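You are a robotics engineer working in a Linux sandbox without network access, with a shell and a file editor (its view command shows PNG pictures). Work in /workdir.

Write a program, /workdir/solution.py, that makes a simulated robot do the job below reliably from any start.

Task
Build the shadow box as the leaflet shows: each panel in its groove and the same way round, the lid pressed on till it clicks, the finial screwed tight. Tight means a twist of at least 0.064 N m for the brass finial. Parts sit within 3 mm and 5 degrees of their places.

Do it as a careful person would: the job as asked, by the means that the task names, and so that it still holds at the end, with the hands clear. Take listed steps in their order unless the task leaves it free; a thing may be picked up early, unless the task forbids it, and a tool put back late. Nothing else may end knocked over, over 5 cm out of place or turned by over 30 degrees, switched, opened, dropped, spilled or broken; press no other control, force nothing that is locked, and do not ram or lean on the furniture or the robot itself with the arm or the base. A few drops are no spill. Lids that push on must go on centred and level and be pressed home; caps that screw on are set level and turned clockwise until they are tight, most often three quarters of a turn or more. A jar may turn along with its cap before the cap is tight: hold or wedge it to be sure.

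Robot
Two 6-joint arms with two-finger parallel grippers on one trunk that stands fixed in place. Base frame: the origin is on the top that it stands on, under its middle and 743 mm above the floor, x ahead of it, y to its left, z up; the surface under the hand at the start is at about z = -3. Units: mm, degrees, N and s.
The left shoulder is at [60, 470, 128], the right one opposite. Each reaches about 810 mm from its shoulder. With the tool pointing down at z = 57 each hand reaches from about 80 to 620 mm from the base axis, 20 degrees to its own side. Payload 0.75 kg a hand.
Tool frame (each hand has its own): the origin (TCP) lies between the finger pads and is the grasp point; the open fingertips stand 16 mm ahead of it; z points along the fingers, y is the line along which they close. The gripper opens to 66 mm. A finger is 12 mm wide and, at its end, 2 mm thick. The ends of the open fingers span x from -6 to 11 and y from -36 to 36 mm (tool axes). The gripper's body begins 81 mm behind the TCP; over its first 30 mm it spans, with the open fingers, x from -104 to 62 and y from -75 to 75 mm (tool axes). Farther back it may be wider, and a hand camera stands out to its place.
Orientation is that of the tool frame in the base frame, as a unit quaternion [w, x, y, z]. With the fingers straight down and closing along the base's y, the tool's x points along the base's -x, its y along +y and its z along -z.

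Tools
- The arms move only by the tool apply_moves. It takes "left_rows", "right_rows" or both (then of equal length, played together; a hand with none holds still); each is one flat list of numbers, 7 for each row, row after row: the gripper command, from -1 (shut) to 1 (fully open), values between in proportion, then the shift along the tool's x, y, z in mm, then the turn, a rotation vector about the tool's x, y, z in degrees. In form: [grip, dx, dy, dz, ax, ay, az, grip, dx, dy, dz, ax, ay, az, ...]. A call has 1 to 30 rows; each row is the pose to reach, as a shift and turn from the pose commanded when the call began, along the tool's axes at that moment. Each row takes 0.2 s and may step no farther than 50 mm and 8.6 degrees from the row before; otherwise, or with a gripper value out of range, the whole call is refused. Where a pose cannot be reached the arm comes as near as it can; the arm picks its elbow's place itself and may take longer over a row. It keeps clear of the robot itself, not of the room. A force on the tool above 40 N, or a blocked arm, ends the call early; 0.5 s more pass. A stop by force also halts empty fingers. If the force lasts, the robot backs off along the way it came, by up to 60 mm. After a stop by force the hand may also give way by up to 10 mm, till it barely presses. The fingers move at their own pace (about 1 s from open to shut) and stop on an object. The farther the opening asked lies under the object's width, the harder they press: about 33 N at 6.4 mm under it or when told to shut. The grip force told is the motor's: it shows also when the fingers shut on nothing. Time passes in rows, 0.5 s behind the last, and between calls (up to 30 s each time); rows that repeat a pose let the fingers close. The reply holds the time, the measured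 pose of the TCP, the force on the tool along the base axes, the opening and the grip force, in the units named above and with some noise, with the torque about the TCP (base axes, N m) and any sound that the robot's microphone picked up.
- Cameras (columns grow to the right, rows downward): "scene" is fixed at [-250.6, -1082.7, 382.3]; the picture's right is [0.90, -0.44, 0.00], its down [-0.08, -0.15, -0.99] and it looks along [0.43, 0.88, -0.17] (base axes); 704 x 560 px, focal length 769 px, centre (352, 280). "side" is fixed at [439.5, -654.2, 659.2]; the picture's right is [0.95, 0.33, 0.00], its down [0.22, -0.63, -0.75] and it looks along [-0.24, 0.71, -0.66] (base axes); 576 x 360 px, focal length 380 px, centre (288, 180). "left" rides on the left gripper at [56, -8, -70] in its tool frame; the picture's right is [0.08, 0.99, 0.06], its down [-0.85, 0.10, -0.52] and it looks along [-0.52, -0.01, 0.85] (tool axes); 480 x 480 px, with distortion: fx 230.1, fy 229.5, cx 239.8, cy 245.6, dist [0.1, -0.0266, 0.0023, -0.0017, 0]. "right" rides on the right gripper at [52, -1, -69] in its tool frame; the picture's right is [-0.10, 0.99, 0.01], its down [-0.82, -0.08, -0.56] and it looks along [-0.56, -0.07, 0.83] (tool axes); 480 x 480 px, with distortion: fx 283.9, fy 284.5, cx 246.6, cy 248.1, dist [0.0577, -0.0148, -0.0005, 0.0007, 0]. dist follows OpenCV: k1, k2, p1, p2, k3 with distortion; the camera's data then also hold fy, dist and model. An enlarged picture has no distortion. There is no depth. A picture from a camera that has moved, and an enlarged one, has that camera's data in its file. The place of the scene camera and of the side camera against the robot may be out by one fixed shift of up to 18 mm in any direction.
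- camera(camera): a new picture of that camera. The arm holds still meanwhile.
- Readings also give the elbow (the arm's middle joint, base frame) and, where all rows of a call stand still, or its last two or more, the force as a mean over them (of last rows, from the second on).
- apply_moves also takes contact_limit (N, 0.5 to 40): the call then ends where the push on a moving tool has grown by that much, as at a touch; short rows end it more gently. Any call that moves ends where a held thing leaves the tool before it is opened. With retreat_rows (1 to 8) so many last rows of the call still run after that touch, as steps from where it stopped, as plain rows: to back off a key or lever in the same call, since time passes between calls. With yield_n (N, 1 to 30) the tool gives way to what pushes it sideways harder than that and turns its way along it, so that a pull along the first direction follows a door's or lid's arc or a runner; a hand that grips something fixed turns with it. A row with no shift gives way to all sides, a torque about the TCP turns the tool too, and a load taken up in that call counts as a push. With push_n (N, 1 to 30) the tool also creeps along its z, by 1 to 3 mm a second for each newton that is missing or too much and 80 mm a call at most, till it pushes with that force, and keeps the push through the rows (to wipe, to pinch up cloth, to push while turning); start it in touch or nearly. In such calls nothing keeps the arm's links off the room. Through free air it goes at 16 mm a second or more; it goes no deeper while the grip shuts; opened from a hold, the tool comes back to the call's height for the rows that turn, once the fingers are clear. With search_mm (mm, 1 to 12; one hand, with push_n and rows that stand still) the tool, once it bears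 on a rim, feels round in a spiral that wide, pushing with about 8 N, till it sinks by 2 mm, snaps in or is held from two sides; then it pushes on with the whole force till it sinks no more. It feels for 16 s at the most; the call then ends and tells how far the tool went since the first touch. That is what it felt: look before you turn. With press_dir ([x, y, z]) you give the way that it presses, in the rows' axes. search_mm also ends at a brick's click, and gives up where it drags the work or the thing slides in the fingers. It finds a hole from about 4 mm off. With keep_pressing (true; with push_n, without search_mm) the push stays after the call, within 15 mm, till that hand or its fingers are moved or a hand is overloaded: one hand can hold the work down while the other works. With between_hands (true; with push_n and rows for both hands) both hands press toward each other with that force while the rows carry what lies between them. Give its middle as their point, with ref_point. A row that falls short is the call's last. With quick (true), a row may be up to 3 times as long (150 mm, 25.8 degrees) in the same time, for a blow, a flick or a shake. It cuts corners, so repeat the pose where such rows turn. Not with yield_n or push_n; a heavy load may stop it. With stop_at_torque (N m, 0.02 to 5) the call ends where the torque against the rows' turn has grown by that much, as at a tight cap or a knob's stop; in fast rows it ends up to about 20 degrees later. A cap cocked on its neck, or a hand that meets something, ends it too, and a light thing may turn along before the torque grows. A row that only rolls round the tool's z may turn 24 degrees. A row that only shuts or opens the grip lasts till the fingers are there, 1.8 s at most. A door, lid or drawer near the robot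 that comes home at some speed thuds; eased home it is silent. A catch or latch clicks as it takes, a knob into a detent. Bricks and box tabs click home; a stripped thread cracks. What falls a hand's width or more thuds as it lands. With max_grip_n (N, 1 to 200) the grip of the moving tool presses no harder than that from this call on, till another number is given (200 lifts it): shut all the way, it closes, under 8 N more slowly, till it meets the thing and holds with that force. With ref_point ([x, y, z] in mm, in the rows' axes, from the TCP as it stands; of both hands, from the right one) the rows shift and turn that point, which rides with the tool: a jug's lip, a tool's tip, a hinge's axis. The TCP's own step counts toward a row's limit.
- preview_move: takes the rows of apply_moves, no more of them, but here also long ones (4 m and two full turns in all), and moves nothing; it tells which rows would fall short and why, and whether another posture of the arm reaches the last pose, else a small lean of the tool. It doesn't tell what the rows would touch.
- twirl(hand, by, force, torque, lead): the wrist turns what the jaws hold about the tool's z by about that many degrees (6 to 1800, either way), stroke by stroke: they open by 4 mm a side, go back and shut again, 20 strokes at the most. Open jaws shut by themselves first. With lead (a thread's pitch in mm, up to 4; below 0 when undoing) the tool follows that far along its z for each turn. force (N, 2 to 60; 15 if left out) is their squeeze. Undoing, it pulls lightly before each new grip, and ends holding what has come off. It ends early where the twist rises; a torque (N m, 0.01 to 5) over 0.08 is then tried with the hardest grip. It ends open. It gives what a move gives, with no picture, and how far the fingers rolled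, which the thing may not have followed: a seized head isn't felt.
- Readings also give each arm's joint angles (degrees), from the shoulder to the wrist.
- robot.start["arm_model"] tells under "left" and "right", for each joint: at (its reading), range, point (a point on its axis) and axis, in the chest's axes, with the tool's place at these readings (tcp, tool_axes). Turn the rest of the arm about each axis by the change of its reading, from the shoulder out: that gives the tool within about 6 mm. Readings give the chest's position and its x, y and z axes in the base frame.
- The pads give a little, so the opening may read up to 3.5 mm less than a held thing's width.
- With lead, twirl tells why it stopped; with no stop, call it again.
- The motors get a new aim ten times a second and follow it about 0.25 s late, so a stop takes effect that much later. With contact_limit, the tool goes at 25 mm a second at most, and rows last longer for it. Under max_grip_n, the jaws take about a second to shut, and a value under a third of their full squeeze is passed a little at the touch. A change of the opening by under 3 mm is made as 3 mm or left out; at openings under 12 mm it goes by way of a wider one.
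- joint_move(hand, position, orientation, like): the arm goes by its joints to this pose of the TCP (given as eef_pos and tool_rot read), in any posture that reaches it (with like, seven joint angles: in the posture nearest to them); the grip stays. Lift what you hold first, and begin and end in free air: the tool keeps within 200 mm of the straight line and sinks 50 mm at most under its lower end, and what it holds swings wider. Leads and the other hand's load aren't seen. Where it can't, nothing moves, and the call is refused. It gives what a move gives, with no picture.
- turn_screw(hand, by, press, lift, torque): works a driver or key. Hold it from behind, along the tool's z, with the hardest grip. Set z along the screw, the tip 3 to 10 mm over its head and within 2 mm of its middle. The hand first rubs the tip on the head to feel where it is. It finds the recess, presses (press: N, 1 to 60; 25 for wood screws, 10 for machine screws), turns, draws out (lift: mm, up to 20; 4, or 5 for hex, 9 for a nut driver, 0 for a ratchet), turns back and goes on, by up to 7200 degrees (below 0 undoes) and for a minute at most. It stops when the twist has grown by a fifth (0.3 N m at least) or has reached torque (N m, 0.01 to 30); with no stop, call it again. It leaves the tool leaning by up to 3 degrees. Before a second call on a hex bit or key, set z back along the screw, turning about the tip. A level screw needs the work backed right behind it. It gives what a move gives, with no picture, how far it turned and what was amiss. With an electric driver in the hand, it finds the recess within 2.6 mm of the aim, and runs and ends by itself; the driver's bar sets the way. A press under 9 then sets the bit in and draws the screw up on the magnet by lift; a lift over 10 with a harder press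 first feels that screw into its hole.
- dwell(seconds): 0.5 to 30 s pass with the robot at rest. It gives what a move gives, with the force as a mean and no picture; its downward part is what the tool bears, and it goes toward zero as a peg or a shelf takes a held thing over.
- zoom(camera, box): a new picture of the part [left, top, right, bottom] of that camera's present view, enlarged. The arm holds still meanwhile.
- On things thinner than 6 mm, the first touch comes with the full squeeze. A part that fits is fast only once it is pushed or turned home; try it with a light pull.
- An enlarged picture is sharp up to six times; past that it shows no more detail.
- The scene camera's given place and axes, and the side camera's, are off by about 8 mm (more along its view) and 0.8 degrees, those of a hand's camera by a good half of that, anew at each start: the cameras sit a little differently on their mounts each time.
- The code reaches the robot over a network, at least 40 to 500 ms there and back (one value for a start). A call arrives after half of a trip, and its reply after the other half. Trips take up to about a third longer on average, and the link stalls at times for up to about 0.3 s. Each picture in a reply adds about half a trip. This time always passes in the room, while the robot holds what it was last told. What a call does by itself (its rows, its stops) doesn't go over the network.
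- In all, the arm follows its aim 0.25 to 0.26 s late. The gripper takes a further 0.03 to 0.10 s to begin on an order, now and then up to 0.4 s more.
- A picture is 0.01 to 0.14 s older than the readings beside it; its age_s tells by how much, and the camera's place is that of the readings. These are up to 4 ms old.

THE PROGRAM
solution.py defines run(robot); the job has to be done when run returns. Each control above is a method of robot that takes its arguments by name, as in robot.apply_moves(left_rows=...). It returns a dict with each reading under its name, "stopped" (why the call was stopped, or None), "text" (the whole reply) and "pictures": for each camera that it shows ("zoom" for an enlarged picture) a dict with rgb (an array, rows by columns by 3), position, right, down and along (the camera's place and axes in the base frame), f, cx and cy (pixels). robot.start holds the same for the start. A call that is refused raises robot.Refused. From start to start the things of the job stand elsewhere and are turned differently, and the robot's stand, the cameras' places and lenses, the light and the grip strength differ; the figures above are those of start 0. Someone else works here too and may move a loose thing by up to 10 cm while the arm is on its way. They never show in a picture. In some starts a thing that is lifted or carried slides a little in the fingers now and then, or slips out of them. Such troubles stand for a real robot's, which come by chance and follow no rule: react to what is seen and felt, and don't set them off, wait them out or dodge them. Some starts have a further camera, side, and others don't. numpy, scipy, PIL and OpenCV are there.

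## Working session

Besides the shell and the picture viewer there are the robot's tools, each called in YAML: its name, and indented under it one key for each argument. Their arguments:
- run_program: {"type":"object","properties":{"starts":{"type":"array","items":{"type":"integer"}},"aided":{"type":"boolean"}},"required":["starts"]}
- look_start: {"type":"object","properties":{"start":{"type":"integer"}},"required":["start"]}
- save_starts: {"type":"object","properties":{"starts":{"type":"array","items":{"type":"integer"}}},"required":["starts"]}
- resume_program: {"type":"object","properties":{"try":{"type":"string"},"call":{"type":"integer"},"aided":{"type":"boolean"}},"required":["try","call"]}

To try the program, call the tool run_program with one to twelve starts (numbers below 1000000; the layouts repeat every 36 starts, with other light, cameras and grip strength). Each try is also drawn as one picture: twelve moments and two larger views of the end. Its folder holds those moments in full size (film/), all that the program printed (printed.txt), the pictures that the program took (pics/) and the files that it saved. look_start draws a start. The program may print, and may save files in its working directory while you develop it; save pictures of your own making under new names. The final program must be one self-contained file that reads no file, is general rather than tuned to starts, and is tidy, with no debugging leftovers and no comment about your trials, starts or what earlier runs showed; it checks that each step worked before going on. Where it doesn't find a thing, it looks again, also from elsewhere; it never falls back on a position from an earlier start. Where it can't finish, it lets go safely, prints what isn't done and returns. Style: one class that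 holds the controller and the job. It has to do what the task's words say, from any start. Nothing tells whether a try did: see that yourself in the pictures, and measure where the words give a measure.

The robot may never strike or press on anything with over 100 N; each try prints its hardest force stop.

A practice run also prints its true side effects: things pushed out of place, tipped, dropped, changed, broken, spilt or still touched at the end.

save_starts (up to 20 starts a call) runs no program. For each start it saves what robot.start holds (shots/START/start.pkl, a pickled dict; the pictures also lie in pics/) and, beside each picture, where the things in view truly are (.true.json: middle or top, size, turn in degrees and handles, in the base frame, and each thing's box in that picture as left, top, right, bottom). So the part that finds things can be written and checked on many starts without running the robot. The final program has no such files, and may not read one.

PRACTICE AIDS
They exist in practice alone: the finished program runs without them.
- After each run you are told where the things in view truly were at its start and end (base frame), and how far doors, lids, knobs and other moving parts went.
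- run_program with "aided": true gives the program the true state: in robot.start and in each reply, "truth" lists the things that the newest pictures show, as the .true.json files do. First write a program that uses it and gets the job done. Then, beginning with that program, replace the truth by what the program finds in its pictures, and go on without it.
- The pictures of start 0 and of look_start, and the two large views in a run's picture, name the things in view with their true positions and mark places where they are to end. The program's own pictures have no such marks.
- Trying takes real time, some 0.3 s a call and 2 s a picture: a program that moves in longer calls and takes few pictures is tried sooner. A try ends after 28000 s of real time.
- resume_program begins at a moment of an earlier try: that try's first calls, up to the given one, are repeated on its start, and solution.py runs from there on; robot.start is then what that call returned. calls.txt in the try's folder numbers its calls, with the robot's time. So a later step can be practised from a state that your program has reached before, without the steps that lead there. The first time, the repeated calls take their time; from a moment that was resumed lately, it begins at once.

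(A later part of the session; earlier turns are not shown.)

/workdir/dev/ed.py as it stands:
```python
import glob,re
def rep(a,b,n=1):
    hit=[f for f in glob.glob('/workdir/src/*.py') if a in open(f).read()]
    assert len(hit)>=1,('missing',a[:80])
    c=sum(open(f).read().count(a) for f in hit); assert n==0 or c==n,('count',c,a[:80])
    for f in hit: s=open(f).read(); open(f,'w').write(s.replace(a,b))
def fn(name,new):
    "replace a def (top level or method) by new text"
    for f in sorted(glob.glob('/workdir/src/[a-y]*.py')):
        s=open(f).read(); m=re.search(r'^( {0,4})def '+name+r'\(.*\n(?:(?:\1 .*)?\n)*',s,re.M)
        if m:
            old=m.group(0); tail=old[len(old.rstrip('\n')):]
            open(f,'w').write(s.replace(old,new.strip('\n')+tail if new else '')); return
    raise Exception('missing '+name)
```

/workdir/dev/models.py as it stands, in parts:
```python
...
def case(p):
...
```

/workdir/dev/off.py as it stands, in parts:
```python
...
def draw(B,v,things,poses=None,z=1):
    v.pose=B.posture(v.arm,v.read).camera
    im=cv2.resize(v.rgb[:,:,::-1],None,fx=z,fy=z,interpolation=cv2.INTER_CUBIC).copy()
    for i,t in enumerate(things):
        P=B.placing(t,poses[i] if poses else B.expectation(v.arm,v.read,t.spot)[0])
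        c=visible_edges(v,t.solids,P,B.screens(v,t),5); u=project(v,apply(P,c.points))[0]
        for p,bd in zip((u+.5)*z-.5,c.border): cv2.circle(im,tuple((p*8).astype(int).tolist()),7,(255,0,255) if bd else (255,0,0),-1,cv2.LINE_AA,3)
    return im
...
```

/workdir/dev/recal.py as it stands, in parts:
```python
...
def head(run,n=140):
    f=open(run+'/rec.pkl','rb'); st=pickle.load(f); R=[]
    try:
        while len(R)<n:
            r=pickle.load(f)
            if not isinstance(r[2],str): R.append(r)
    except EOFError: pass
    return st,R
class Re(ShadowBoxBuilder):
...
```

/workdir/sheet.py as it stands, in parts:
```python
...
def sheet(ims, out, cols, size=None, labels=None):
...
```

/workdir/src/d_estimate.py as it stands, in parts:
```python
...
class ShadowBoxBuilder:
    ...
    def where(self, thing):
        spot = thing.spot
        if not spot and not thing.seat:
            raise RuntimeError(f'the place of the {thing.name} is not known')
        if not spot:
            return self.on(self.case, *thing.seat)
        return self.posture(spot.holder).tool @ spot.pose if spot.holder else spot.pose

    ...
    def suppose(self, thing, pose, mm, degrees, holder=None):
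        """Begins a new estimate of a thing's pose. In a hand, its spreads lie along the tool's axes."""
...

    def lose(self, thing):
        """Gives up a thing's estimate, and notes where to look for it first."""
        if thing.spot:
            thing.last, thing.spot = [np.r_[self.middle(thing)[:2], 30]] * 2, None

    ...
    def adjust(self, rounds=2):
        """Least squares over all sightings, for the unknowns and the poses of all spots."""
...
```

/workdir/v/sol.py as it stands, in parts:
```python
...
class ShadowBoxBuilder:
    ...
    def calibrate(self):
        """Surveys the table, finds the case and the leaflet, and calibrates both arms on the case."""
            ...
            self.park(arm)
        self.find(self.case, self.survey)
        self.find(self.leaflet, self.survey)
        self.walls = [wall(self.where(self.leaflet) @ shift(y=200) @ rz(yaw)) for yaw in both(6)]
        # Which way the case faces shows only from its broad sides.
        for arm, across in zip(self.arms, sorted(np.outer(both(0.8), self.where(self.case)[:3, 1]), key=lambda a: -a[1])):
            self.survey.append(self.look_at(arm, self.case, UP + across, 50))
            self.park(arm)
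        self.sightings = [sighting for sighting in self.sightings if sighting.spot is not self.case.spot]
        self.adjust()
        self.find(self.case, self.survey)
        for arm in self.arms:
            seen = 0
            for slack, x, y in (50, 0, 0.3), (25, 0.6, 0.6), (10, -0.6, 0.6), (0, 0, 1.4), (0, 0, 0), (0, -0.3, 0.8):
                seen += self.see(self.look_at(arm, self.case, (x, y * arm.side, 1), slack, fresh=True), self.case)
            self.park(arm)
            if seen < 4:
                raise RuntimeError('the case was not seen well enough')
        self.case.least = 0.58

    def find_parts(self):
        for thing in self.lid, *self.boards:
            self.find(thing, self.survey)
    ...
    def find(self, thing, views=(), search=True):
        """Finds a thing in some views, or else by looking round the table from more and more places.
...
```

```bash
cd /workdir; cat src/g_fallen.py; cat dev/x2.py
```

```text
    # ------------------------------------------------------------------------------------ finding a fallen panel

    def new_paint(self, view, panel):
        """Where a view shows a panel's paint, and neither the table nor a known thing accounts for it."""
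        paint, features = panel.solids[0].paint, view.features
        pixels = np.argwhere(np.ones(features.shape[:2]))[:, ::-1]
        known = cast(view, pixels, self.screens(view, panel))[1].reshape(len(features), -1)
        blind = ndimage.binary_dilation(np.isin(known, (BLACK, PAPER, WHITE, FROST, paint)), iterations=2)
        if paint == FROST:
            around = np.maximum(ndimage.median_filter(features[..., 0], 25), np.where(known < 0, 0, -9))
            striking = np.clip((features[..., 0] - around) / 0.12, 0, 1) * np.clip(1.5 - 10 * features[..., 1], 0, 1)
        else:
            striking = np.maximum(1 - np.exp(-0.5 * norm(features / [0.2, 0.07, 0.05], axis=2) ** 2), known >= 0)
        return (likeness(features, paint) * striking * ~blind).astype(np.float32)

    def probes(self, panel):
        """Points along the middle of a panel's frame. Of the pane, only the band along its top shows."""
        return panel_rim(5)[:10 if panel is self.pane else None] * self.scale

    def plausible(self, probes, panel):
        """Whether a panel's probes lie mostly outside the other things, and the pane's clear of the white panel."""
        gaps = self.gaps(probes, panel)
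        for thing in self.known():
            if panel is self.pane and thing.hull.paint == WHITE:
                gaps = np.minimum(gaps, distances(probes, [(thing.hull, self.placing(thing))]) - 5.5)
        return np.median(gaps, -1) > -3

    def tumbled(self, panel, views):
        """Poses of the middle of a panel's probes that put these on its paint in all views, the likeliest first."""
        probes = self.probes(panel) - self.probes(panel).mean(0)
        bars, weights, seeds = np.arange(len(probes)) // 10 % 2 * 2, [], []
        for view in map(self.placed, views):
            view = shrink(view, 2)
            weights.append((view, self.new_paint(view, panel)))
            odds = weights[-1][1].astype(float).ravel() + 0.01
            picks = self.random.choice(len(odds), 30000 // len(views), p=odds / odds.sum())
            rows, columns = np.divmod(picks, len(view.features))
            lines = sight_lines(view, np.c_[columns, rows])
            drop = self.table + 200 * self.random.random((len(lines), 1)) ** 1.5 - view.pose[2, 3]
            seeds.append(view.pose[:3, 3] + lines * drop / np.minimum(lines[:, 2:], -0.3))

        def scatter(poses, mm, radians):
            steps = shift(*self.random.normal(0, mm, (3, len(poses))))
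            steps[:, :3, :3] = Rotation.from_rotvec(self.random.normal(0, radians, (len(poses), 3))).as_matrix()
            return poses @ steps

        def score(poses):
            """The length of rim that shows on the paint. Seen edge-on, two bars count as one."""
            points = apply(poses, probes)
            total = np.minimum(points[..., 2].min(1) + 3 - self.table, 0) / 30
            for view, ridges in maps:
                along_sight = np.einsum('ni,nij->nj', unit(poses[:, :3, 3] - view.pose[:3, 3]), poses[:, :3, :3])
                foreshortened = np.sqrt(np.abs(1 - along_sight[:, bars] ** 2))
                apart = np.minimum(0.5 + 2 * np.abs(along_sight[:, 1]) + (panel is self.pane), 1)
                total += apart * (foreshortened * np.tanh(10 * pick_out(view, ridges, points))).mean(1)
            return total

        swarm = scatter(shift(*np.vstack(seeds).T), 0, 9)
        swarm = swarm @ shift(*self.random.choice(probes, len(swarm)).T)
        for blur, keep in (14, 1000), (9, 400), (5, 200), (3, 100):
            maps = [(view, np.subtract(*[cv2.GaussianBlur(weight, (0, 0), mm * view.f / view.pose[2, 3])
                                         for mm in (blur, 2.5 * blur)])) for view, weight in weights]
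            swarm = swarm[np.argsort(-score(swarm))[:keep]]
            for mm in np.linspace(0.7, 0.2, 5) * blur:
                brood = np.concatenate([swarm, scatter(np.tile(swarm, (20, 1, 1)), mm, mm / 55)])
                swarm = brood[score(brood).reshape(-1, keep).argmax(0) * keep + np.arange(keep)]
        distinct = []
        swarm = swarm[np.argsort(-score(swarm))]
        for pose in swarm[self.plausible(apply(swarm, probes), panel)]:
            if all(norm(apply(pose, probes)[:, None] - apply(old, probes), axis=2).min(1).max() > 12 for old in distinct):
                distinct.append(pose)
        return distinct

    def locate_panel(self, panel, views):
        """Seeks a panel in some views, in any attitude. Tells whether it was found."""
        is_pane = panel is self.pane
        turns, height = (rx(np.arange(0, 180, 30)), 5) if is_pane else (FLIPS, PANEL_HEIGHT / 2)
        poses = [pose @ each @ shift(z=height * self.scale) for pose in self.tumbled(panel, views)[:4] for each in turns]
        poses += [panel.taken.pose] if panel.taken else []
        facing = [max(views, key=lambda view: abs(unit(view.pose[:3, 3] - p[:3, 3]) @ p[:3, 1])) for p in poses]

        def credible(pose, fits):
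            return (sum((fit.share - 0.5) * fit.count for fit in fits) > (130 if panel.hull.paint == WHITE else 60)
                    and self.plausible(apply(pose, self.probes(panel)), panel))

        found = self.locate(panel, views, zip(poses, facing), credible)
        if found and is_pane:
            self.rest_pane([self.placed(view) for view in views])
        return found

    def rest_pane(self, views):
        """Swings the pane about its band till it hangs or rests on something, to the side that looks tinted."""
        pane = self.pane
        band = self.on(pane, z=-5.5)
        turns = np.degrees(np.arctan2(band[2, 1], -band[2, 2])) + np.arange(360)
        poses = band @ rx(turns) @ inv(band) @ self.where(pane)
        x, z = grid(np.linspace(-64, 64, 9), np.linspace(0, -100, 34))
        points = apply(self.placing(pane, poses), np.c_[x, 0 * x, z])
        gaps = self.gaps(points, pane)
        touching = 3 + np.flatnonzero((gaps < -0.015 * z)[3:-2, z < -30].any(1))
        rests = np.array([180, min([180, *touching]), max([180, *touching])])
        rims = [apply(self.placing(pane, poses[rests]), panel_rim(inset)[10:]) for inset in both(3)]
        outer, inner = np.array([[pick_out(view, view.features, rim) for view in views] for rim in rims])
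        tint = np.tanh((outer - inner) @ [10, 10, 0]).mean((0, 2))
        unpropped = (rests != 180) & (gaps[rests][:, z > -55].min(1) > 6)
        sunk = points[rests, :, 2].min(1) < self.table - 3
        merit = tint + 0.3 * np.cos(np.radians(2 * turns[rests])) - 0.5 * unpropped - sunk
        self.dbg('rests', rests, tint * 10, (turns[rests] + 90) % 180 - 90, merit * 10)
        self.suppose(pane, poses[rests[merit.argmax()]], 2, 2)

    # ------------------------------------------------------------------------------------ taking a panel

    def gaps(self, points, panel):
        """How far points are from the table and all but one panel. The inside of the case counts as free."""
        return np.min([distances(points, itertools.product(self.case.solids, [self.placing(self.case)])),
                       self.room(points, [panel, self.case]), points[..., 2] - self.table], 0)

    def holds(self, along, tilt, slant=0, depth=10, opening=24):
        """Ways to hold a panel by each of its edges, with the tool's first and last pose in the panel's frame.

        The tool tilts in the panel's plane and slants out of it. At a moderate slant one finger scoops the edge up;
        at a right angle the fingers pinch a bar of the frame.
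        """
        along, tilt, slant = [np.union1d(values, np.negative(values)) for values in (along, tilt, slant)]
        edge, along, tilt, slant, depth, opening, flip = grid(range(4), along, tilt, slant, depth, opening, (0, 180))
        across, out = self.scale * np.array([(70, 50), (50, 70)])[edge % 2].T
        pinch = np.abs(slant) == 90
        scoop = slant * ~pinch
        rim = shift(z=-50 * self.scale) @ ry(90 * edge) @ shift(along * across, 0, out - 5 * pinch)
        tool = shift(z=np.where(pinch, 2, -depth)) @ ry(tilt) @ rz(flip) @ DOWN @ shift(*-FINGERTIP)
        return Record(first=rim @ rx(slant) @ shift(y=np.sign(scoop) * (3 - opening / 2)) @ tool,
                      last=rim @ rx(slant - scoop) @ shift(z=-3.5 * pinch) @ tool, rim=rim,
                      opening=opening, pinch=pinch, scoop=scoop,
                      cost=np.abs(scoop) / 2 + np.abs(tilt) * (0.2 + pinch) + 8 * np.abs(along) + 15 * pinch
                      + 2 * (10 - depth) + (24 - opening) / 3)

    def entry(self, panel, height, inset=1.8, tilt=5.0):
        """A panel's pose with its lower right corner so high over its groove and so far from the case's wall."""
        corner = self.on(self.case, CASE_INNER - inset, panel.groove, CASE_TOP + height) @ ry(tilt)
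        return corner @ shift(-PANEL_HALF * self.scale, 0, PANEL_HEIGHT * self.scale)

    def unfitness(self, arm, panel, grasps):
        """How ill some holds suit an arm for putting a panel into the case. At 1, they don't."""
        x, _, z = np.moveaxis((grasps @ shift(*FINGERTIP))[..., :3, 3], -1, 0)
        elbow = solve_joints(arm.shoulder, self.entry(panel, 17) @ grasps)[..., 2]
        by_top = (np.abs(x) < 27) & (np.abs(z + 9.5) < 4.5) & (lean(grasps @ DOWN) < 18)
        return np.where(by_top, np.clip((40 - elbow) / 13, 0, 1), 1)

    def hold_costs(self, arm, panel, poses, holds):
        """How awkward each hold is at each of a stack of poses of a panel."""
        tools = poses[:, None] @ holds.first
        body = np.min([self.ease(arm, t, [panel], False) for t in (tools, tools @ shift(z=-80), shift(z=125) @ tools)], 0)
        feasible = (body > 0) & ((holds.scoop == 0) | (holds.scoop * poses[:, None, 2, 1] < -5))
        itself = list(itertools.product(panel.solids if len(panel.solids) > 2 else [panel.hull], [self.placing(panel, np.eye(4))]))
        tips = np.zeros(body.shape)
        for opening in set(holds.opening):
            chosen, pinching = feasible & (holds.opening == opening), holds.pinch & (holds.opening == opening)
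            fingers = wire(finger_shape(opening), 6)
            swept = np.vstack([fingers, fingers - 12 * UP, wire(finger_shape(opening / 3)[:2], 6)])
            tips[chosen] = self.gaps(apply(tools[chosen], swept), panel).min(1)
            feasible[:, pinching] &= distances(apply(holds.last[pinching], fingers), itself).min(1) > 2
        return (holds.cost + 2 * np.maximum(15 - body, 0) + 6 * np.maximum(4 - tips, 0) ** 2 + 1e3 * ~feasible
                + np.abs(solve_joints(arm.shoulder, tools)[..., [3, 5]]).sum(-1) / 60 + 20 * self.unfitness(arm, panel, holds.last))

    def take_panel(self, panel):
        """Lifts a panel by the best hold that the things round it allow."""
        holds = self.holds((0, 0.3, 0.6, 0.85), (0, 12, 30, 55), (0, 22, 45, 90), (6, 10), (10, 24))
        for _ in range(4):
            for arm in self.arms:
                self.park(arm)
            costs = self.varied(np.vstack([self.hold_costs(arm, panel, self.where(panel)[None], holds) for arm in self.arms]))
            if costs.min() < AWKWARD:
                break
            if self.clamps(panel, self.where(panel)[None])[0].min() < AWKWARD:
                self.hoist(panel)
            else:
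                self.drag(panel)
        else:
            raise RuntimeError(f'there is no hold on the {panel.name}')
        number, best = np.unravel_index(costs.argmin(), costs.shape)
        arm, hold = self.arms[number], Record(**{key: values[best] for key, values in vars(holds).items()})
        self.dbg('hold', arm.name, costs.min(), apply(hold.last, FINGERTIP), lean(hold.last @ DOWN), 'pinch' * int(hold.pinch), hold.scoop, hold.opening)
        self.reach_for(arm, panel, hold.first, hold.opening)
        panel.slot, panel.taken = None, Record(pose=self.where(panel), opening=24, rise=60)
        if hold.scoop:
            inward = (self.where(panel) @ hold.rim)[:3, 2] * [-1, -1, 0]
            self.slide(arm, shift(*8 * inward - 2 * UP) @ self.aimed(arm), pace=3)
            self.grip(arm, 0)
            self.slide(arm, shift(*2 * abs(hold.scoop) * (UP + inward / 5)) @ self.aimed(arm), pace=5)
            self.suppose(panel, self.posture(arm).tool @ inv(hold.last), 5, 5)
        elif hold.pinch:
            self.slide(arm, self.where(panel) @ hold.last @ shift(z=3), pace=2)
        self.seize(arm, panel, hold.last, 10 if hold.pinch else 3)
        self.withdraw(arm, (125 - 2 * abs(hold.scoop)) * UP)

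    def drag(self, panel):
        """Slides a lying panel by two fingertips on its face, round the other things, to where its edges can be had."""
        middle, normal, holds = self.middle(panel), self.random.normal, self.holds((0, 0.6), 0, 45, 16)
        arm, rim = self.nearest_arm(middle), apply(self.placing(panel), panel_rim(0)) + 4 * UP

        def motion(places):
            x, y, yaw = np.moveaxis(places, -1, 0)
            return shift(x, y) @ rz(yaw) @ shift(*-middle[:2])

        start = np.r_[middle[:2], 0]
        ends = np.vstack([normal(start, (55, 55, 15), (250, 3)), normal((350, 0, 0), (45, 60, 50), (1000, 3))])
        borne = self.gaps(apply(motion(ends), middle + box(both(15), both(15), [-8])), panel).max(1) < 0
        ends = ends[borne & (self.gaps(apply(motion(ends), rim), panel).min(1) > 0)]
        poses = motion(ends) @ self.where(panel)
        costs = np.hstack([self.hold_costs(each, panel, poses, holds) for each in self.arms] + [self.clamps(panel, poses)[0]])
        costs = costs.min(1) + norm(ends - start, axis=1) / 10
        yaw, tilt = grid(np.arange(0, 360, 20), (0, -15, 15, -30, 30))
        tools = shift(*middle + 1.5 * UP) @ rz(yaw) @ ry(tilt) @ DOWN @ shift(*-FINGERTIP)
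        for end in ends[np.argsort(costs)][np.sort(costs) < AWKWARD][:40]:
            bends = normal((start + end) / 2, norm(end - start) / 4, (60, 3))
            paths = motion(np.hstack([np.linspace(start, bends, 8, axis=1), np.linspace(bends, end, 8, axis=1)]))
            gaps = self.gaps(apply(paths, rim), panel)
            path = paths[np.minimum(gaps, 2).sum((1, 2)).argmax()]
            passed = np.concatenate([path, shift(z=60) @ path[[0, -1]]])
            free = self.ease(arm, passed[:, None] @ tools, [panel], False).min(0)
            if self.gaps(apply(path, rim), panel).min() > -2 and free.max() > -4:
                break
        else:
            raise RuntimeError(f'there is no hold on the {panel.name}')
        tool = tools[np.argmax(np.minimum(free, -2) - np.abs(tilt) / 20)]
        self.dbg('drag', start, end, free.max(), lean(tool @ DOWN))
        self.travel(arm, shift(z=60) @ tool)
        self.grip(arm, 40)
        self.approach(arm, shift(z=[30, 15, 5, 0]) @ tool, 15)
        for step in path[1:] @ inv(path[:-1]):
            self.bear_down(arm, 6)
            self.slide(arm, step @ self.aimed(arm), pace=5)
        self.suppose(panel, path[-1] @ self.where(panel), (8, 8, 1), (0.5, 0.5, 10))
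        self.relax(arm)
        self.withdraw(arm, 60 * UP)
        self.measure(self.look_at(arm, panel, UP, 30), panel)

    def clamps(self, panel, poses):
        """Ways to press on opposite edges of a panel that lies flat on the table: costs at each pose, and both tools."""
        holds = self.holds(0, 0, (50, 58, 66), 0, 6)
        left, right = np.nonzero(holds.rim[:, :3, 2] @ holds.rim[:, :3, 2].T < -0.5)
        costs = [self.hold_costs(arm, panel, shift(z=8) @ poses, holds) for arm in self.arms]
        leftward = (poses[:, None] @ holds.rim[left])[..., 1, 2]
        unfit = (leftward < 0) | (self.middle(panel)[2] > self.table + 4.5)
        return np.maximum(costs[0][:, left], costs[1][:, right]) - 20 * leftward + 1e3 * unfit, holds.first[np.c_[left, right]]

    def hoist(self, panel):
        """Lifts a lying panel between the fingertips of both hands, and lays it across a corner of the case."""
        costs, pairs = self.clamps(panel, self.where(panel)[None])
        tools, middle = self.where(panel) @ pairs[self.varied(costs).argmin()], self.middle(panel)
        outward, shares = unit((apply(tools, FINGERTIP[None])[:, 0] - middle) * [1, 1, 0]), np.linspace(0, 1, 25)
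        for arm, tool, out in zip(self.arms, tools, outward):
            self.grip(arm, 6)
            self.travel(arm, shift(*5 * out + 60 * UP) @ tool)
            self.approach(arm, shift(*5 * out) @ shift(z=[30, 15, 7, 2]) @ tool, 15)
            self.bear_down(arm, 4)
        self.slide_both(*[shift(*np.outer(-19 * out, shares)) for out in outward])
        self.dbg('pressed', *[np.array(self.readings[arm.name + '_wrist_force']) for arm in self.arms])
        goal = min([self.on(self.case, x, 10, CASE_TOP + 1.5)[:3, 3] for x in both(45)], key=lambda p: norm(p - middle))
        way, yaw = goal - middle, np.degrees(np.arctan2(*outward[0, :2]))
        across = shift(*(middle + np.outer(shares, way)).T[:2]) @ rz(shares * yaw) @ shift(*-middle[:2])
        for motions in shift(z=shares * (way[2] + 22)), across, shift(z=-17 * shares):
            self.slide_both(motions, motions)
            self.dbg('carried', *[np.array(self.readings[arm.name + '_wrist_force']) for arm in self.arms])
        self.slide_both(*[shift(*np.outer(30 * out, shares)) for out in outward])
        self.suppose(panel, shift(z=way[2]) @ across[-1] @ self.where(panel), (5, 5, 1), (0.5, 0.5, 5))
        self.clear_hands()
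        self.measure(self.look_at(self.nearest_arm(goal), panel, UP, 20), panel)

    def bed_for(self, panel):
        """A pose on a free part of the table at which a held panel lies as low as the hand allows."""
        arm = self.holder(panel)
        x, y, yaw, slope, roll = self.random.uniform((100, -400, 0, 0, 0), (450, 400, 360, 70, 360), (3000, 5)).T
        poses = shift(x, y) @ rz(yaw) @ ry(slope) @ rz(roll) @ DOWN @ panel.spot.pose
        heights = apply(self.placing(panel, poses), panel.skin)[..., 2]
        poses = shift(z=self.table - heights.min(1)) @ poses
        return poses[np.argmin(np.ptp(heights, axis=1) - 50 * self.ease(arm, self.tool_for(panel, shift(z=10) @ poses)))]

    def examine(self, panel):
        """Has the other hand look at both faces of a held panel, to tell how it lies in the fingers."""
        arm = self.holder(panel)
        watcher, middle = self.other(arm), shift(z=-self.scale * PANEL_HEIGHT / 2)
        self.park(watcher)
        self.grip(watcher, NARROW)
        self.travel(arm, shift(230, 130 * arm.side, 310) @ rz(-90 * arm.side) @ DOWN)
        views = [self.look_at(watcher, panel, (x, watcher.side, 0.6), 30) for x in both(1)]
        sway = 5 if self.readings[arm.name + '_opening'] > 5 else 0.4

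        def support(pose):
            self.suppose(panel, pose, (8, 1 + sway, 8), (sway, 5 + 2 * self.attempt, sway), arm)
            return sum(self.fit(view, panel).support for view in views)

        poses = self.where(panel) @ middle @ FLIPS @ inv(middle)
        support(poses[np.argmax(np.add([support(pose) for pose in poses], (6, 0, 0, 0)))])
        if not any([self.see(view, panel) for view in views]):
            raise RuntimeError(f'the {panel.name} does not show in the fingers')
        self.park(watcher)
        self.park(arm)

    def hand_over(self, panel):
        """Passes a panel to the other hand: by its top edge if that is free, or else by one that leaves it free."""
        giver = self.holder(panel)
        taker, holds, uniform = self.other(giver), self.holds((0, 0.3), (0, 12)), self.random.uniform
        x, y, z, yaw, slope, roll = uniform((170, -60, 230, 0, 0, 0), (320, 60, 330, 360, 80, 360), (600, 6)).T
        tools = shift(x, y, z) @ rz(yaw) @ ry(slope) @ rz(roll) @ DOWN
        tools = tools[self.ease(giver, tools) > 25]
        takes = (tools @ panel.spot.pose)[:, None] @ holds.last
        (ours, radii), (theirs, _) = [arm_balls(links(arm.shoulder, solve_joints(arm.shoulder, poses)), 24)
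                                      for arm, poses in ((giver, tools), (taker, takes))]
        apart = np.min([(norm(theirs - ours[:, None, [i]], axis=-1) - radii).min(-1) - radius for i, radius in enumerate(radii)], 0)
        free = np.min([apart] + [self.ease(taker, takes @ shift(z=-back), [panel]) for back in (0, 80)], 0)
        joints = [solve_joints(arm.shoulder, poses) for arm, poses in ((giver, tools[:, None]), (taker, takes))]
        cost = (holds.cost + 10 * np.maximum(12 - free, 0) - np.minimum(free, 30) / 5
                + self.unfitness(taker, panel, holds.last) * (100 + holds.last[:, 2, 3] / 3)
                + sum(np.abs(q[..., [3, 5]]).sum(-1) for q in joints) / 40)
        pose, best = np.unravel_index(cost.argmin(), cost.shape)
        self.dbg('hand over', cost.min(), free[pose, best], apply(holds.last[best], FINGERTIP), joints[0][pose], joints[1][pose, best])
        if free[pose, best] < 0:
            raise RuntimeError(f'the {panel.name} cannot be handed over')
        self.travel(giver, tools[pose])
        self.reach_for(taker, panel, holds.last[best], 24)
        opening = self.readings[giver.name + '_opening']
        self.seize(taker, panel, holds.last[best], 3)
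        self.let_go(giver, opening + NARROW, 70)
        self.park(giver)


# ======== dev: lets panels fall at random moments
DROPS={}
_send=ShadowBoxBuilder.send
def dropping(s,arm,poses,**o):
    t=s.held(arm)
    if t is None or t.name not in DROPS or arm.opening: return _send(s,arm,poses,**o)
    k=DROPS[t.name]
    if k>=len(poses):
        DROPS[t.name]-=len(poses); return _send(s,arm,poses,**o)
    del DROPS[t.name]
    batch=poses[np.minimum(np.arange(k+2),len(poses)-1)]; 
    if len(batch)>28: _send(s,arm,batch[:-20]); batch=batch[-20:]
    steps=inv(arm.command)@batch; g=np.full(len(batch),-1.); g[-2:]=-.7
    rows=np.c_[g,steps[:,:3,3],Rotation.from_matrix(steps[:,:3,:3]).as_rotvec(degrees=True)]
    s.robot.apply_moves(**{arm.name+'_rows':rows.ravel().tolist()}); arm.command=batch[-1]
    s.readings=s.robot.apply_moves(**{arm.name+'_rows':[-1.,0,0,0,0,0,0]*2}); s.at_rest=False
    q=solve_joints(arm.shoulder,arm.command); arm.aim=2*q-s.order(arm,q); arm.trim=np.eye(4)
    s.dbg('DROP',t.name,s.middle(t),s.readings[arm.name+'_opening'])
    if s.readings[arm.name+'_opening']>.5: raise RuntimeError('dev: caught again')
    raise RuntimeError('dev drop')
def lay_flat(B,panel):
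    "dev: takes a panel and lets it fall flat at a place"
    m0=B.middle(panel); c=B.middle(B.case)
    B.take_panel(panel); arm=B.holder(panel); B.park(B.other(arm))
    g=B.random; n=3000; XY=(m0+(c-m0)*g.random((n,1)))[:,:2]+g.normal(0,70,(n,2))
    poses=rz(g.uniform(0,360,n))@ry(58)@rz(90+180*g.integers(0,2,n))@DOWN@panel.spot.pose
    m=apply(B.placing(panel,poses),panel.middle[None])[:,0]; h=apply(B.placing(panel,poses),panel.skin)[...,2].min(1)
    poses=shift(XY[:,0]-m[:,0],XY[:,1]-m[:,1],B.table+3-h)@poses
    ok=(B.ease(arm,B.tool_for(panel,shift(z=15)@poses))>8)&(B.ease(arm,B.tool_for(panel,shift(z=60)@poses))>8)&(B.room(apply(B.placing(panel,poses),panel.skin)*[1,1,0]+(B.table+5)*UP,[panel]).min(1)>12)
    B.set_down(arm,poses[ok.argmax()]); B.park(arm)
FLAT=['sky panel','clear pane']
_fp=Dev.fit_panel
def fp(s,p):
    if p.name in FLAT:
        FLAT.remove(p.name); lay_flat(s,p); raise RuntimeError('dev drop')
    return _fp(s,p)
Dev.fit_panel=fp; Dev.send=dropping
def run(robot):
    s=Dev(Rec(robot)); s.log=open('log.txt','w'); s.truth={}
    g=np.random.default_rng(int(abs(sum(robot.start['left_wrist_force'])*1000+robot.start['left_eef_pos'][0]*10)))
    DROPS['lid']=int(g.integers(6,28))
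    import builtins; pr=builtins.print; said=set()
    def p(*a,**k):
        if k: return pr(*a,**k)
        if 'dev drop' not in str(a) and str(a) not in said: said.add(str(a)); pr(*a)
    globals()['print']=p
    s.run()
```

```bash
cd /workdir; grep -n "def leaflet_shape" -A12 src/b_shapes.py; cat > v/q11.py <<'E'
import sys; sys.argv=['','']
from recal import *
ims=[]
for run in '054_start232','059_start241':
  st,R=head('/workdir/runs/'+run); B=Re(Record(start=st)); B.R=R; B.run='x'; B.Z=[i for i,r in enumerate(R) if r[0]=='zoom']; B.L=[]
  try: B.calibrate()
  except AssertionError: pass
  print([(l[1],round(float(l[3]),2),l[4]) for l in B.L if l[0]=='leaflet'],[(s.id[1],round(s.misfit)) for s in B.sightings if s.id[0]=='leaflet'])
  if B.leaflet.spot: ims+=[draw(B,v,[B.leaflet]) for v in B.survey[:8]]
  else: ims+=[draw(B,v,[B.case]) for v in B.survey[:8]]
sheet(ims,'v/a.png',4,(360,360),['']*16)
E
./py v/q11.py; grep leaflet runs/059_start241/log.txt | head -10
```

```text
120:def leaflet_shape():
121-    """Origin under the middle of its front edge; it leans toward +y. The plan view is printed low on the right."""
122-    plan = prism([(z * 135 / 265 - y, z) for z in (10, 75) for y in (0, 0.2)], 0, (60, 190))
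123-    return [solid(prism([(0, 0), (135, 265), (193, 0)], 0, both(210)), PAPER), solid(plan, OAK)]
124-
125-
126-@lru_cache(None)
127-def finger_shape(opening):
128-    sections = (((-0.5, 9.3), (-0.8, 1), 15), ((-12.8, 16.4), (2.5, 16.3), -20), ((-24, 22.5), (5, 30), -50))
129-    return [solid(np.vstack([box(xs, side * np.add(ys, opening / 2), [z]) for xs, ys, z in pair]))
130-            for pair in zip(sections, sections[1:]) for side in (1, -1)]
131-
132-
[(29, 0.84, 216), (18, 0.78, 211), (15, 0.78, 185), (32, 0.8, 207), (26, 0.82, 163), (12, 0.36, 142), (9, 0.64, 115), (23, 0.32, 72)] [(29, 6), (18, 70), (15, 5), (32, 7), (26, 5), (9, 68)]
[] []
[33 t49] > find leaflet cpu 13 scale 1.0419
[33 t49]   see 18 l leaflet 0.86 180 [-0.2  0.2  1.7  0.  -0.  -0.1] misfit 0.24
[33 t49]   see 15 l leaflet 0.73 182 [-0.6  0.9  0.  -0.   0.   0.1] misfit 0.44
[33 t49]   see 32 r leaflet 0.66 156 [-0.4 -0.5  0.4  0.  -0.  -0. ] misfit 0.33
[33 t49]   see 29 r leaflet 0.87 94 [-0.5 -0.5 -0.4  0.   0.  -0. ] misfit 0.41
[33 t49]   see 12 l leaflet 0.77 102 [ 0.1  0.1  0.1 -0.  -0.   0. ] misfit 0.25
[33 t49]   see 9 l leaflet 0.83 70 [ 0.2 -0.5  0.3 -0.   0.  -0. ] misfit 0.23
[33 t49]   MISS 26 r leaflet 0.45 136 [0. 0. 0. 0. 0. 0.]
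[33 t49]   MISS 23 r leaflet 0.19 81 [0. 0. 0. 0. 0. 0.]
```

View /workdir/v/a.png

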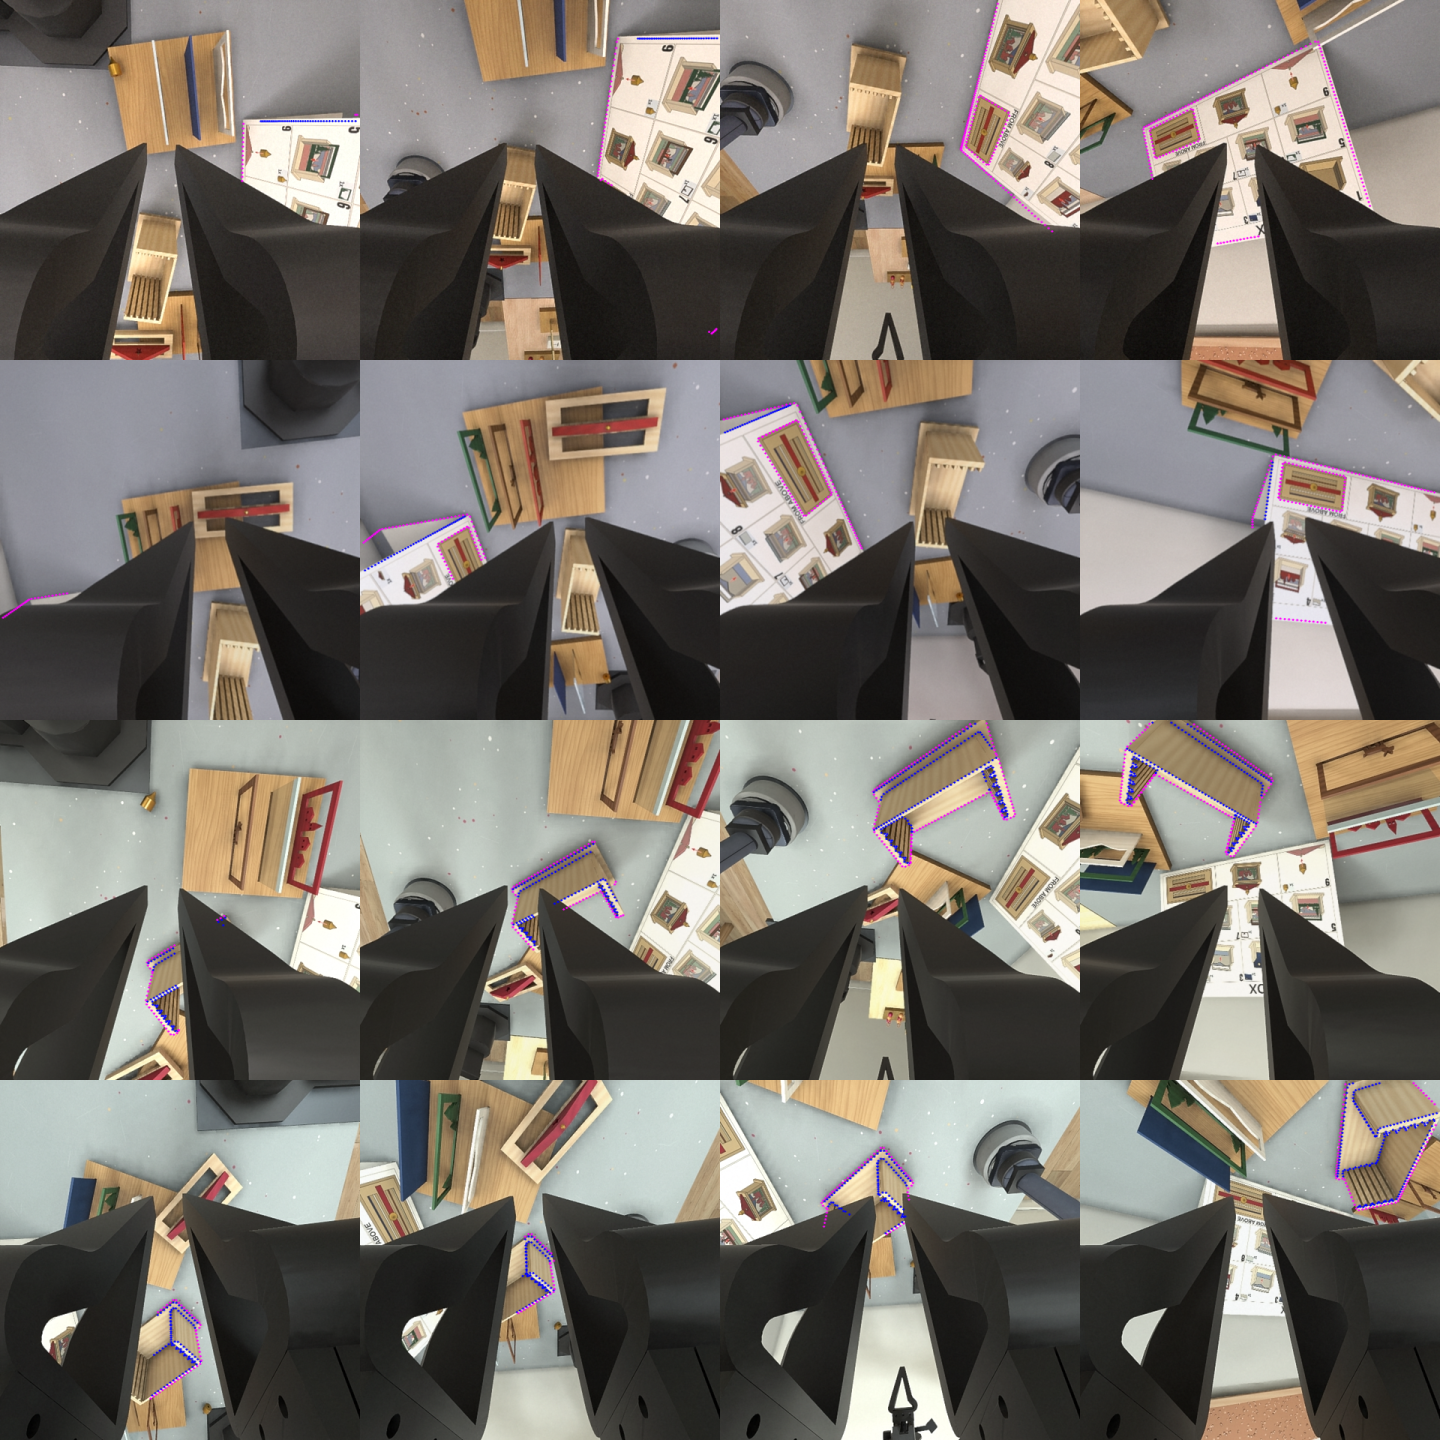

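```bash
cd /workdir; cat > v/e.py <<'E'
from ed import *
rep('''        self.sightings = [sighting for sighting in self.sightings if sighting.spot is not self.case.spot]
        self.adjust()
''','''        self.unsee(self.case)
''')
rep('''        self.case.least = 0.58
''','''        self.case.least = 0.58
        self.unsee(self.leaflet)
        self.find(self.leaflet, self.survey, search=False)
''')
rep('''    def lose(self, thing):''','''    def unsee(self, thing):
        """Keeps a thing's pose, but takes its sightings out of the estimate."""
        self.sightings = [sighting for sighting in self.sightings if sighting.spot is not thing.spot]
        self.suppose(thing, self.where(thing), 5, 2)
        self.adjust()

    def lose(self, thing):''')
E
./py v/e.py; for s in 240 242 244 247; do echo == $s; grep -E "FAIL|drag|hoist|> fit_|located|hold |DROP|pressed|> find [sc]" runs/059_start$s/log.txt | cut -c1-130 | sed 's/ cpu.*//' | awk 'NR<=34'; tail -1 runs/059_start$s/log.txt | cut -c1-100; done
```

```text
== 240
[33 t57] > find case
[43 t90] > find case
[162 t426] hold right 3.23 [-19.9   0.  -10. ] 0.00  0 24
[221 t558] > find sky panel
[245 t627] located [  65.5 -143.3   -1.8] 89.96 true [65.0, -142.0, -1.0] 90
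[246 t635] > fit_panel sky panel
[246 t635] > drag sky panel
[246 t635] drag [  65.5 -143.3    0. ] [  50.5 -205.9   -1.4] 38.26 0.00
[276 t687] > hoist sky panel
[295 t729] pressed [3.9 8.8 6.4] [-6.2 -9.7 11.8]
[310 t773] FAIL hoist the sky panel is not where it should be
[310 t773] FAIL take_panel the sky panel is not where it should be
[310 t773] FAIL fit_panel the sky panel is not where it should be
[344 t841] > find sky panel
[370 t899] located [  57.5 -200.    -1.9] 90.21 true [57.0, -198.0, -1.0] 90
[371 t907] > fit_panel sky panel
[371 t907] > hoist sky panel
[388 t945] pressed [ 3.9 11.   5.2] [-6.1 -9.2  7. ]
[404 t993] hold right 27.77 [  0.   0. -10.] 0.00  -45 24
[463 t1137] > fit_panel hills panel
[466 t1147] hold left 1.06 [  0.   0. -10.] 0.00  0 24
[491 t1205] FAIL fit_panel stopped in row 5 (left hand): the held thing left the tool; the commanded pose is now the measured one
[553 t1333] located False true [192.0, -9.0, 114.0] 48
[562 t1354] located False true [192.0, -10.0, 113.0] 48
[584 t1399] located False true [192.0, -10.0, 113.0] 48
[593 t1417] located False true [216.0, -107.0, 7.0] 93
[617 t1476] located [ 216.6 -107.8    6.7] 93.51 true [216.0, -107.0, 7.0] 93
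[618 t1486] > fit_panel hills panel
[618 t1486] hold right 42.08 [19.9 -1.5 -5. ] 90.00 pinch 0 24
[703 t1690] > fit_panel village panel
[706 t1702] hold right 0.70 [  0.   0. -10.] 0.00  0 24
[745 t1787] > fit_panel forest panel
[747 t1793] hold left 3.47 [-19.9   0.  -10. ] 0.00  0 24
[787 t1881] > fit_panel stag panel
[962 t2275] carried [2.3 5.  0.2] [ -0.8 -10.8  -0.3]
== 242
[32 t53] > find case
[42 t87] > find case
[160 t401] hold left 2.44 [ 19.4   0.  -10. ] 0.00  0 24
[172 t422] FAIL take_panel stopped in row 5 (left hand): the held thing left the tool; the commanded pose is now the measured one
[214 t503] > find sky panel
[237 t554] located [131.6 219.   49.1] 0.26 true [130.0, 219.0, 48.0] 0
[238 t563] > fit_panel sky panel
[238 t563] hold left 4.32 [  0.   0. -10.] 12.00  0 24
[250 t586] FAIL take_panel stopped in row 7 (left hand): the held thing left the tool; the commanded pose is now the measured one
[250 t586] FAIL fit_panel stopped in row 7 (left hand): the held thing left the tool; the commanded pose is now the measured one
[292 t665] > find sky panel
[316 t723] located [129.1 219.9  48.9] 3.98 true [127.0, 220.0, 48.0] 4
[317 t729] > fit_panel sky panel
[317 t729] hold left 3.66 [ 19.4   0.  -10. ] 0.00  0 24
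[372 t852] > fit_panel hills panel
[374 t859] hold left 0.33 [  0.   0. -10.] 0.00  0 24
[415 t944] > fit_panel village panel
[417 t952] hold right 0.07 [  0.   0. -10.] 0.00  0 24
[455 t1034] > fit_panel forest panel
[458 t1044] hold right 0.37 [  0.   0. -10.] 0.00  0 24
[497 t1129] > fit_panel stag panel
[500 t1139] hold left 13.39 [  0.   0. -10.] 0.00  0 24
[514 t1168] FAIL fit_panel stopped in row 5 (left hand): the held thing left the tool; the commanded pose is now the measured one
[556 t1249] > find stag panel
[578 t1304] located [150.5  81.7   8.2] 81.27 true [148.0, 81.0, 7.0] 81
[580 t1318] > fit_panel stag panel
[580 t1318] hold left 42.37 [ 59.8  -1.5 -60.1] 90.00 pinch 0 24
[671 t1544] hold right 0.25 [  0.   0. -10.] 0.00  0 24
[727 t1663] > find clear pane
[750 t1721] located [  31. -170.    3.] 95.00 true [29.0, -172.0, 0.0] 90
[751 t1727] > fit_panel clear pane
[751 t1727] > hoist clear pane
[769 t1766] FAIL hoist stopped in row 19 (right hand): the force on the tool passed its limit at 42 N (the readings are from after
[769 t1766] FAIL take_panel stopped in row 19 (right hand): the force on the tool passed its limit at 42 N (the readings are from 
[1030 t2336]   approach [-1.2  5.5  4.1 -0.6] [0.7 0.2 1.2 0.1] [ 0.3  0.   1.2 -0.1] [ 0.6 -0.2  0.
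== 244
[34 t64] > find case
[44 t104] > find case
[162 t446] hold left 0.90 [  0.   0. -10.] 0.00  0 24
[213 t562] > find sky panel
[239 t630] located [ 95.5 169.4  -7.3] 90.10 true [91.0, 171.0, -7.0] 90
[240 t637] > fit_panel sky panel
[240 t637] > drag sky panel
[240 t637] FAIL drag there is no hold on the sky panel
[240 t637] FAIL take_panel there is no hold on the sky panel
[240 t637] FAIL fit_panel there is no hold on the sky panel
[273 t710] > find sky panel
[298 t778] located [ 95.3 169.6  -7.2] 89.97 true [91.0, 171.0, -7.0] 90
[299 t786] > fit_panel sky panel
[299 t786] > drag sky panel
[299 t786] drag [ 95.3 169.6   0. ] [ 13.4 204.1 -47.1] 43.33 0.00
[329 t844] > drag sky panel
[329 t844] drag [ 27.5 195.7   0. ] [-18.4 176.3 -13.6] 43.46 0.00
[358 t896] > drag sky panel
[358 t896] drag [ -9.2 177.9   0. ] [-33.  197.3  -8.9] 43.46 0.00
[388 t948] > drag sky panel
[388 t948] drag [-28.6 197.3   0. ] [  2.5 179.6  -2.7] 43.52 0.00
[417 t997] FAIL take_panel there is no hold on the sky panel
[417 t997] FAIL fit_panel there is no hold on the sky panel
[450 t1069] > find sky panel
[475 t1136] located [  0.2 181.3  -7.2] 89.95 true [-4.0, 181.0, -7.0] 90
[476 t1143] > fit_panel sky panel
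[476 t1143] > hoist sky panel
[494 t1186] pressed [-5.8  1.5  2.6] [ 3.3 -7.7  4.8]
[509 t1232] FAIL hoist the sky panel is not where it should be
[509 t1232] FAIL take_panel the sky panel is not where it should be
[509 t1232] FAIL fit_panel the sky panel is not where it should be
[543 t1309] > find sky panel
[568 t1376] located [  2.2 179.5  -7.1] 89.96 true [-2.0, 180.0, -7.0] 90
[570 t1389] > fit_panel sky panel
[1007 t2508] > find sky panel cpu 298 scale 1.0105
== 247
[33 t47] > find case
[43 t82] > find case
[167 t408] hold right 1.01 [  0.   0. -10.] 0.00  0 24
[224 t520] > find sky panel
[247 t578] located [  58.7 -155.2   -4.2] 90.11 true [59.0, -154.0, -4.0] 90
[248 t584] > fit_panel sky panel
[248 t584] > drag sky panel
[248 t584] drag [  58.7 -155.2    0. ] [  34.9 -195.5   -0.6] 43.08 0.00
[279 t626] > hoist sky panel
[299 t662] FAIL hoist stopped in row 13 (right hand): the force on the tool passed its limit at 44 N (the readings are from after 
[299 t662] FAIL take_panel stopped in row 13 (right hand): the force on the tool passed its limit at 44 N (the readings are from a
[299 t662] FAIL fit_panel stopped in row 13 (right hand): the force on the tool passed its limit at 44 N (the readings are from af
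[345 t739] > find sky panel
[368 t790] located [  36.6 -192.6   -3.7] 90.07 true [37.0, -191.0, -4.0] 90
[369 t798] > fit_panel sky panel
[369 t798] > hoist sky panel
[385 t830] pressed [ 3.5 15.   7.3] [ -6.2 -12.3   8.7]
[400 t871] FAIL hoist the sky panel is not where it should be
[400 t871] FAIL take_panel the sky panel is not where it should be
[400 t871] FAIL fit_panel the sky panel is not where it should be
[434 t934] > find sky panel
[456 t981] located [  42.8 -187.9   -4. ] 90.26 true [43.0, -187.0, -4.0] 90
[457 t988] > fit_panel sky panel
[457 t988] > hoist sky panel
[474 t1022] pressed [ 3.  14.1  5.9] [ -6.3 -17.6  18.9]
[489 t1063] FAIL hoist the sky panel is not where it should be
[489 t1063] FAIL take_panel the sky panel is not where it should be
[489 t1063] FAIL fit_panel the sky panel is not where it should be
[525 t1131] > find sky panel
[547 t1177] located [  48.9 -185.8   -4.2] 90.09 true [49.0, -184.0, -4.0] 90
[548 t1184] > fit_panel sky panel
[548 t1184] > hoist sky panel
[565 t1219] pressed [ 2.9 15.2  7.6] [ -5.7 -15.5  16.3]
[581 t1263] hold right 29.52 [  0.   0. -10.] 0.00  45 24
[991 t2181]   see 991 l case 0.94 187 [ 0.   0.   0.   0.   0.  -0.1] misfit 1.18
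```

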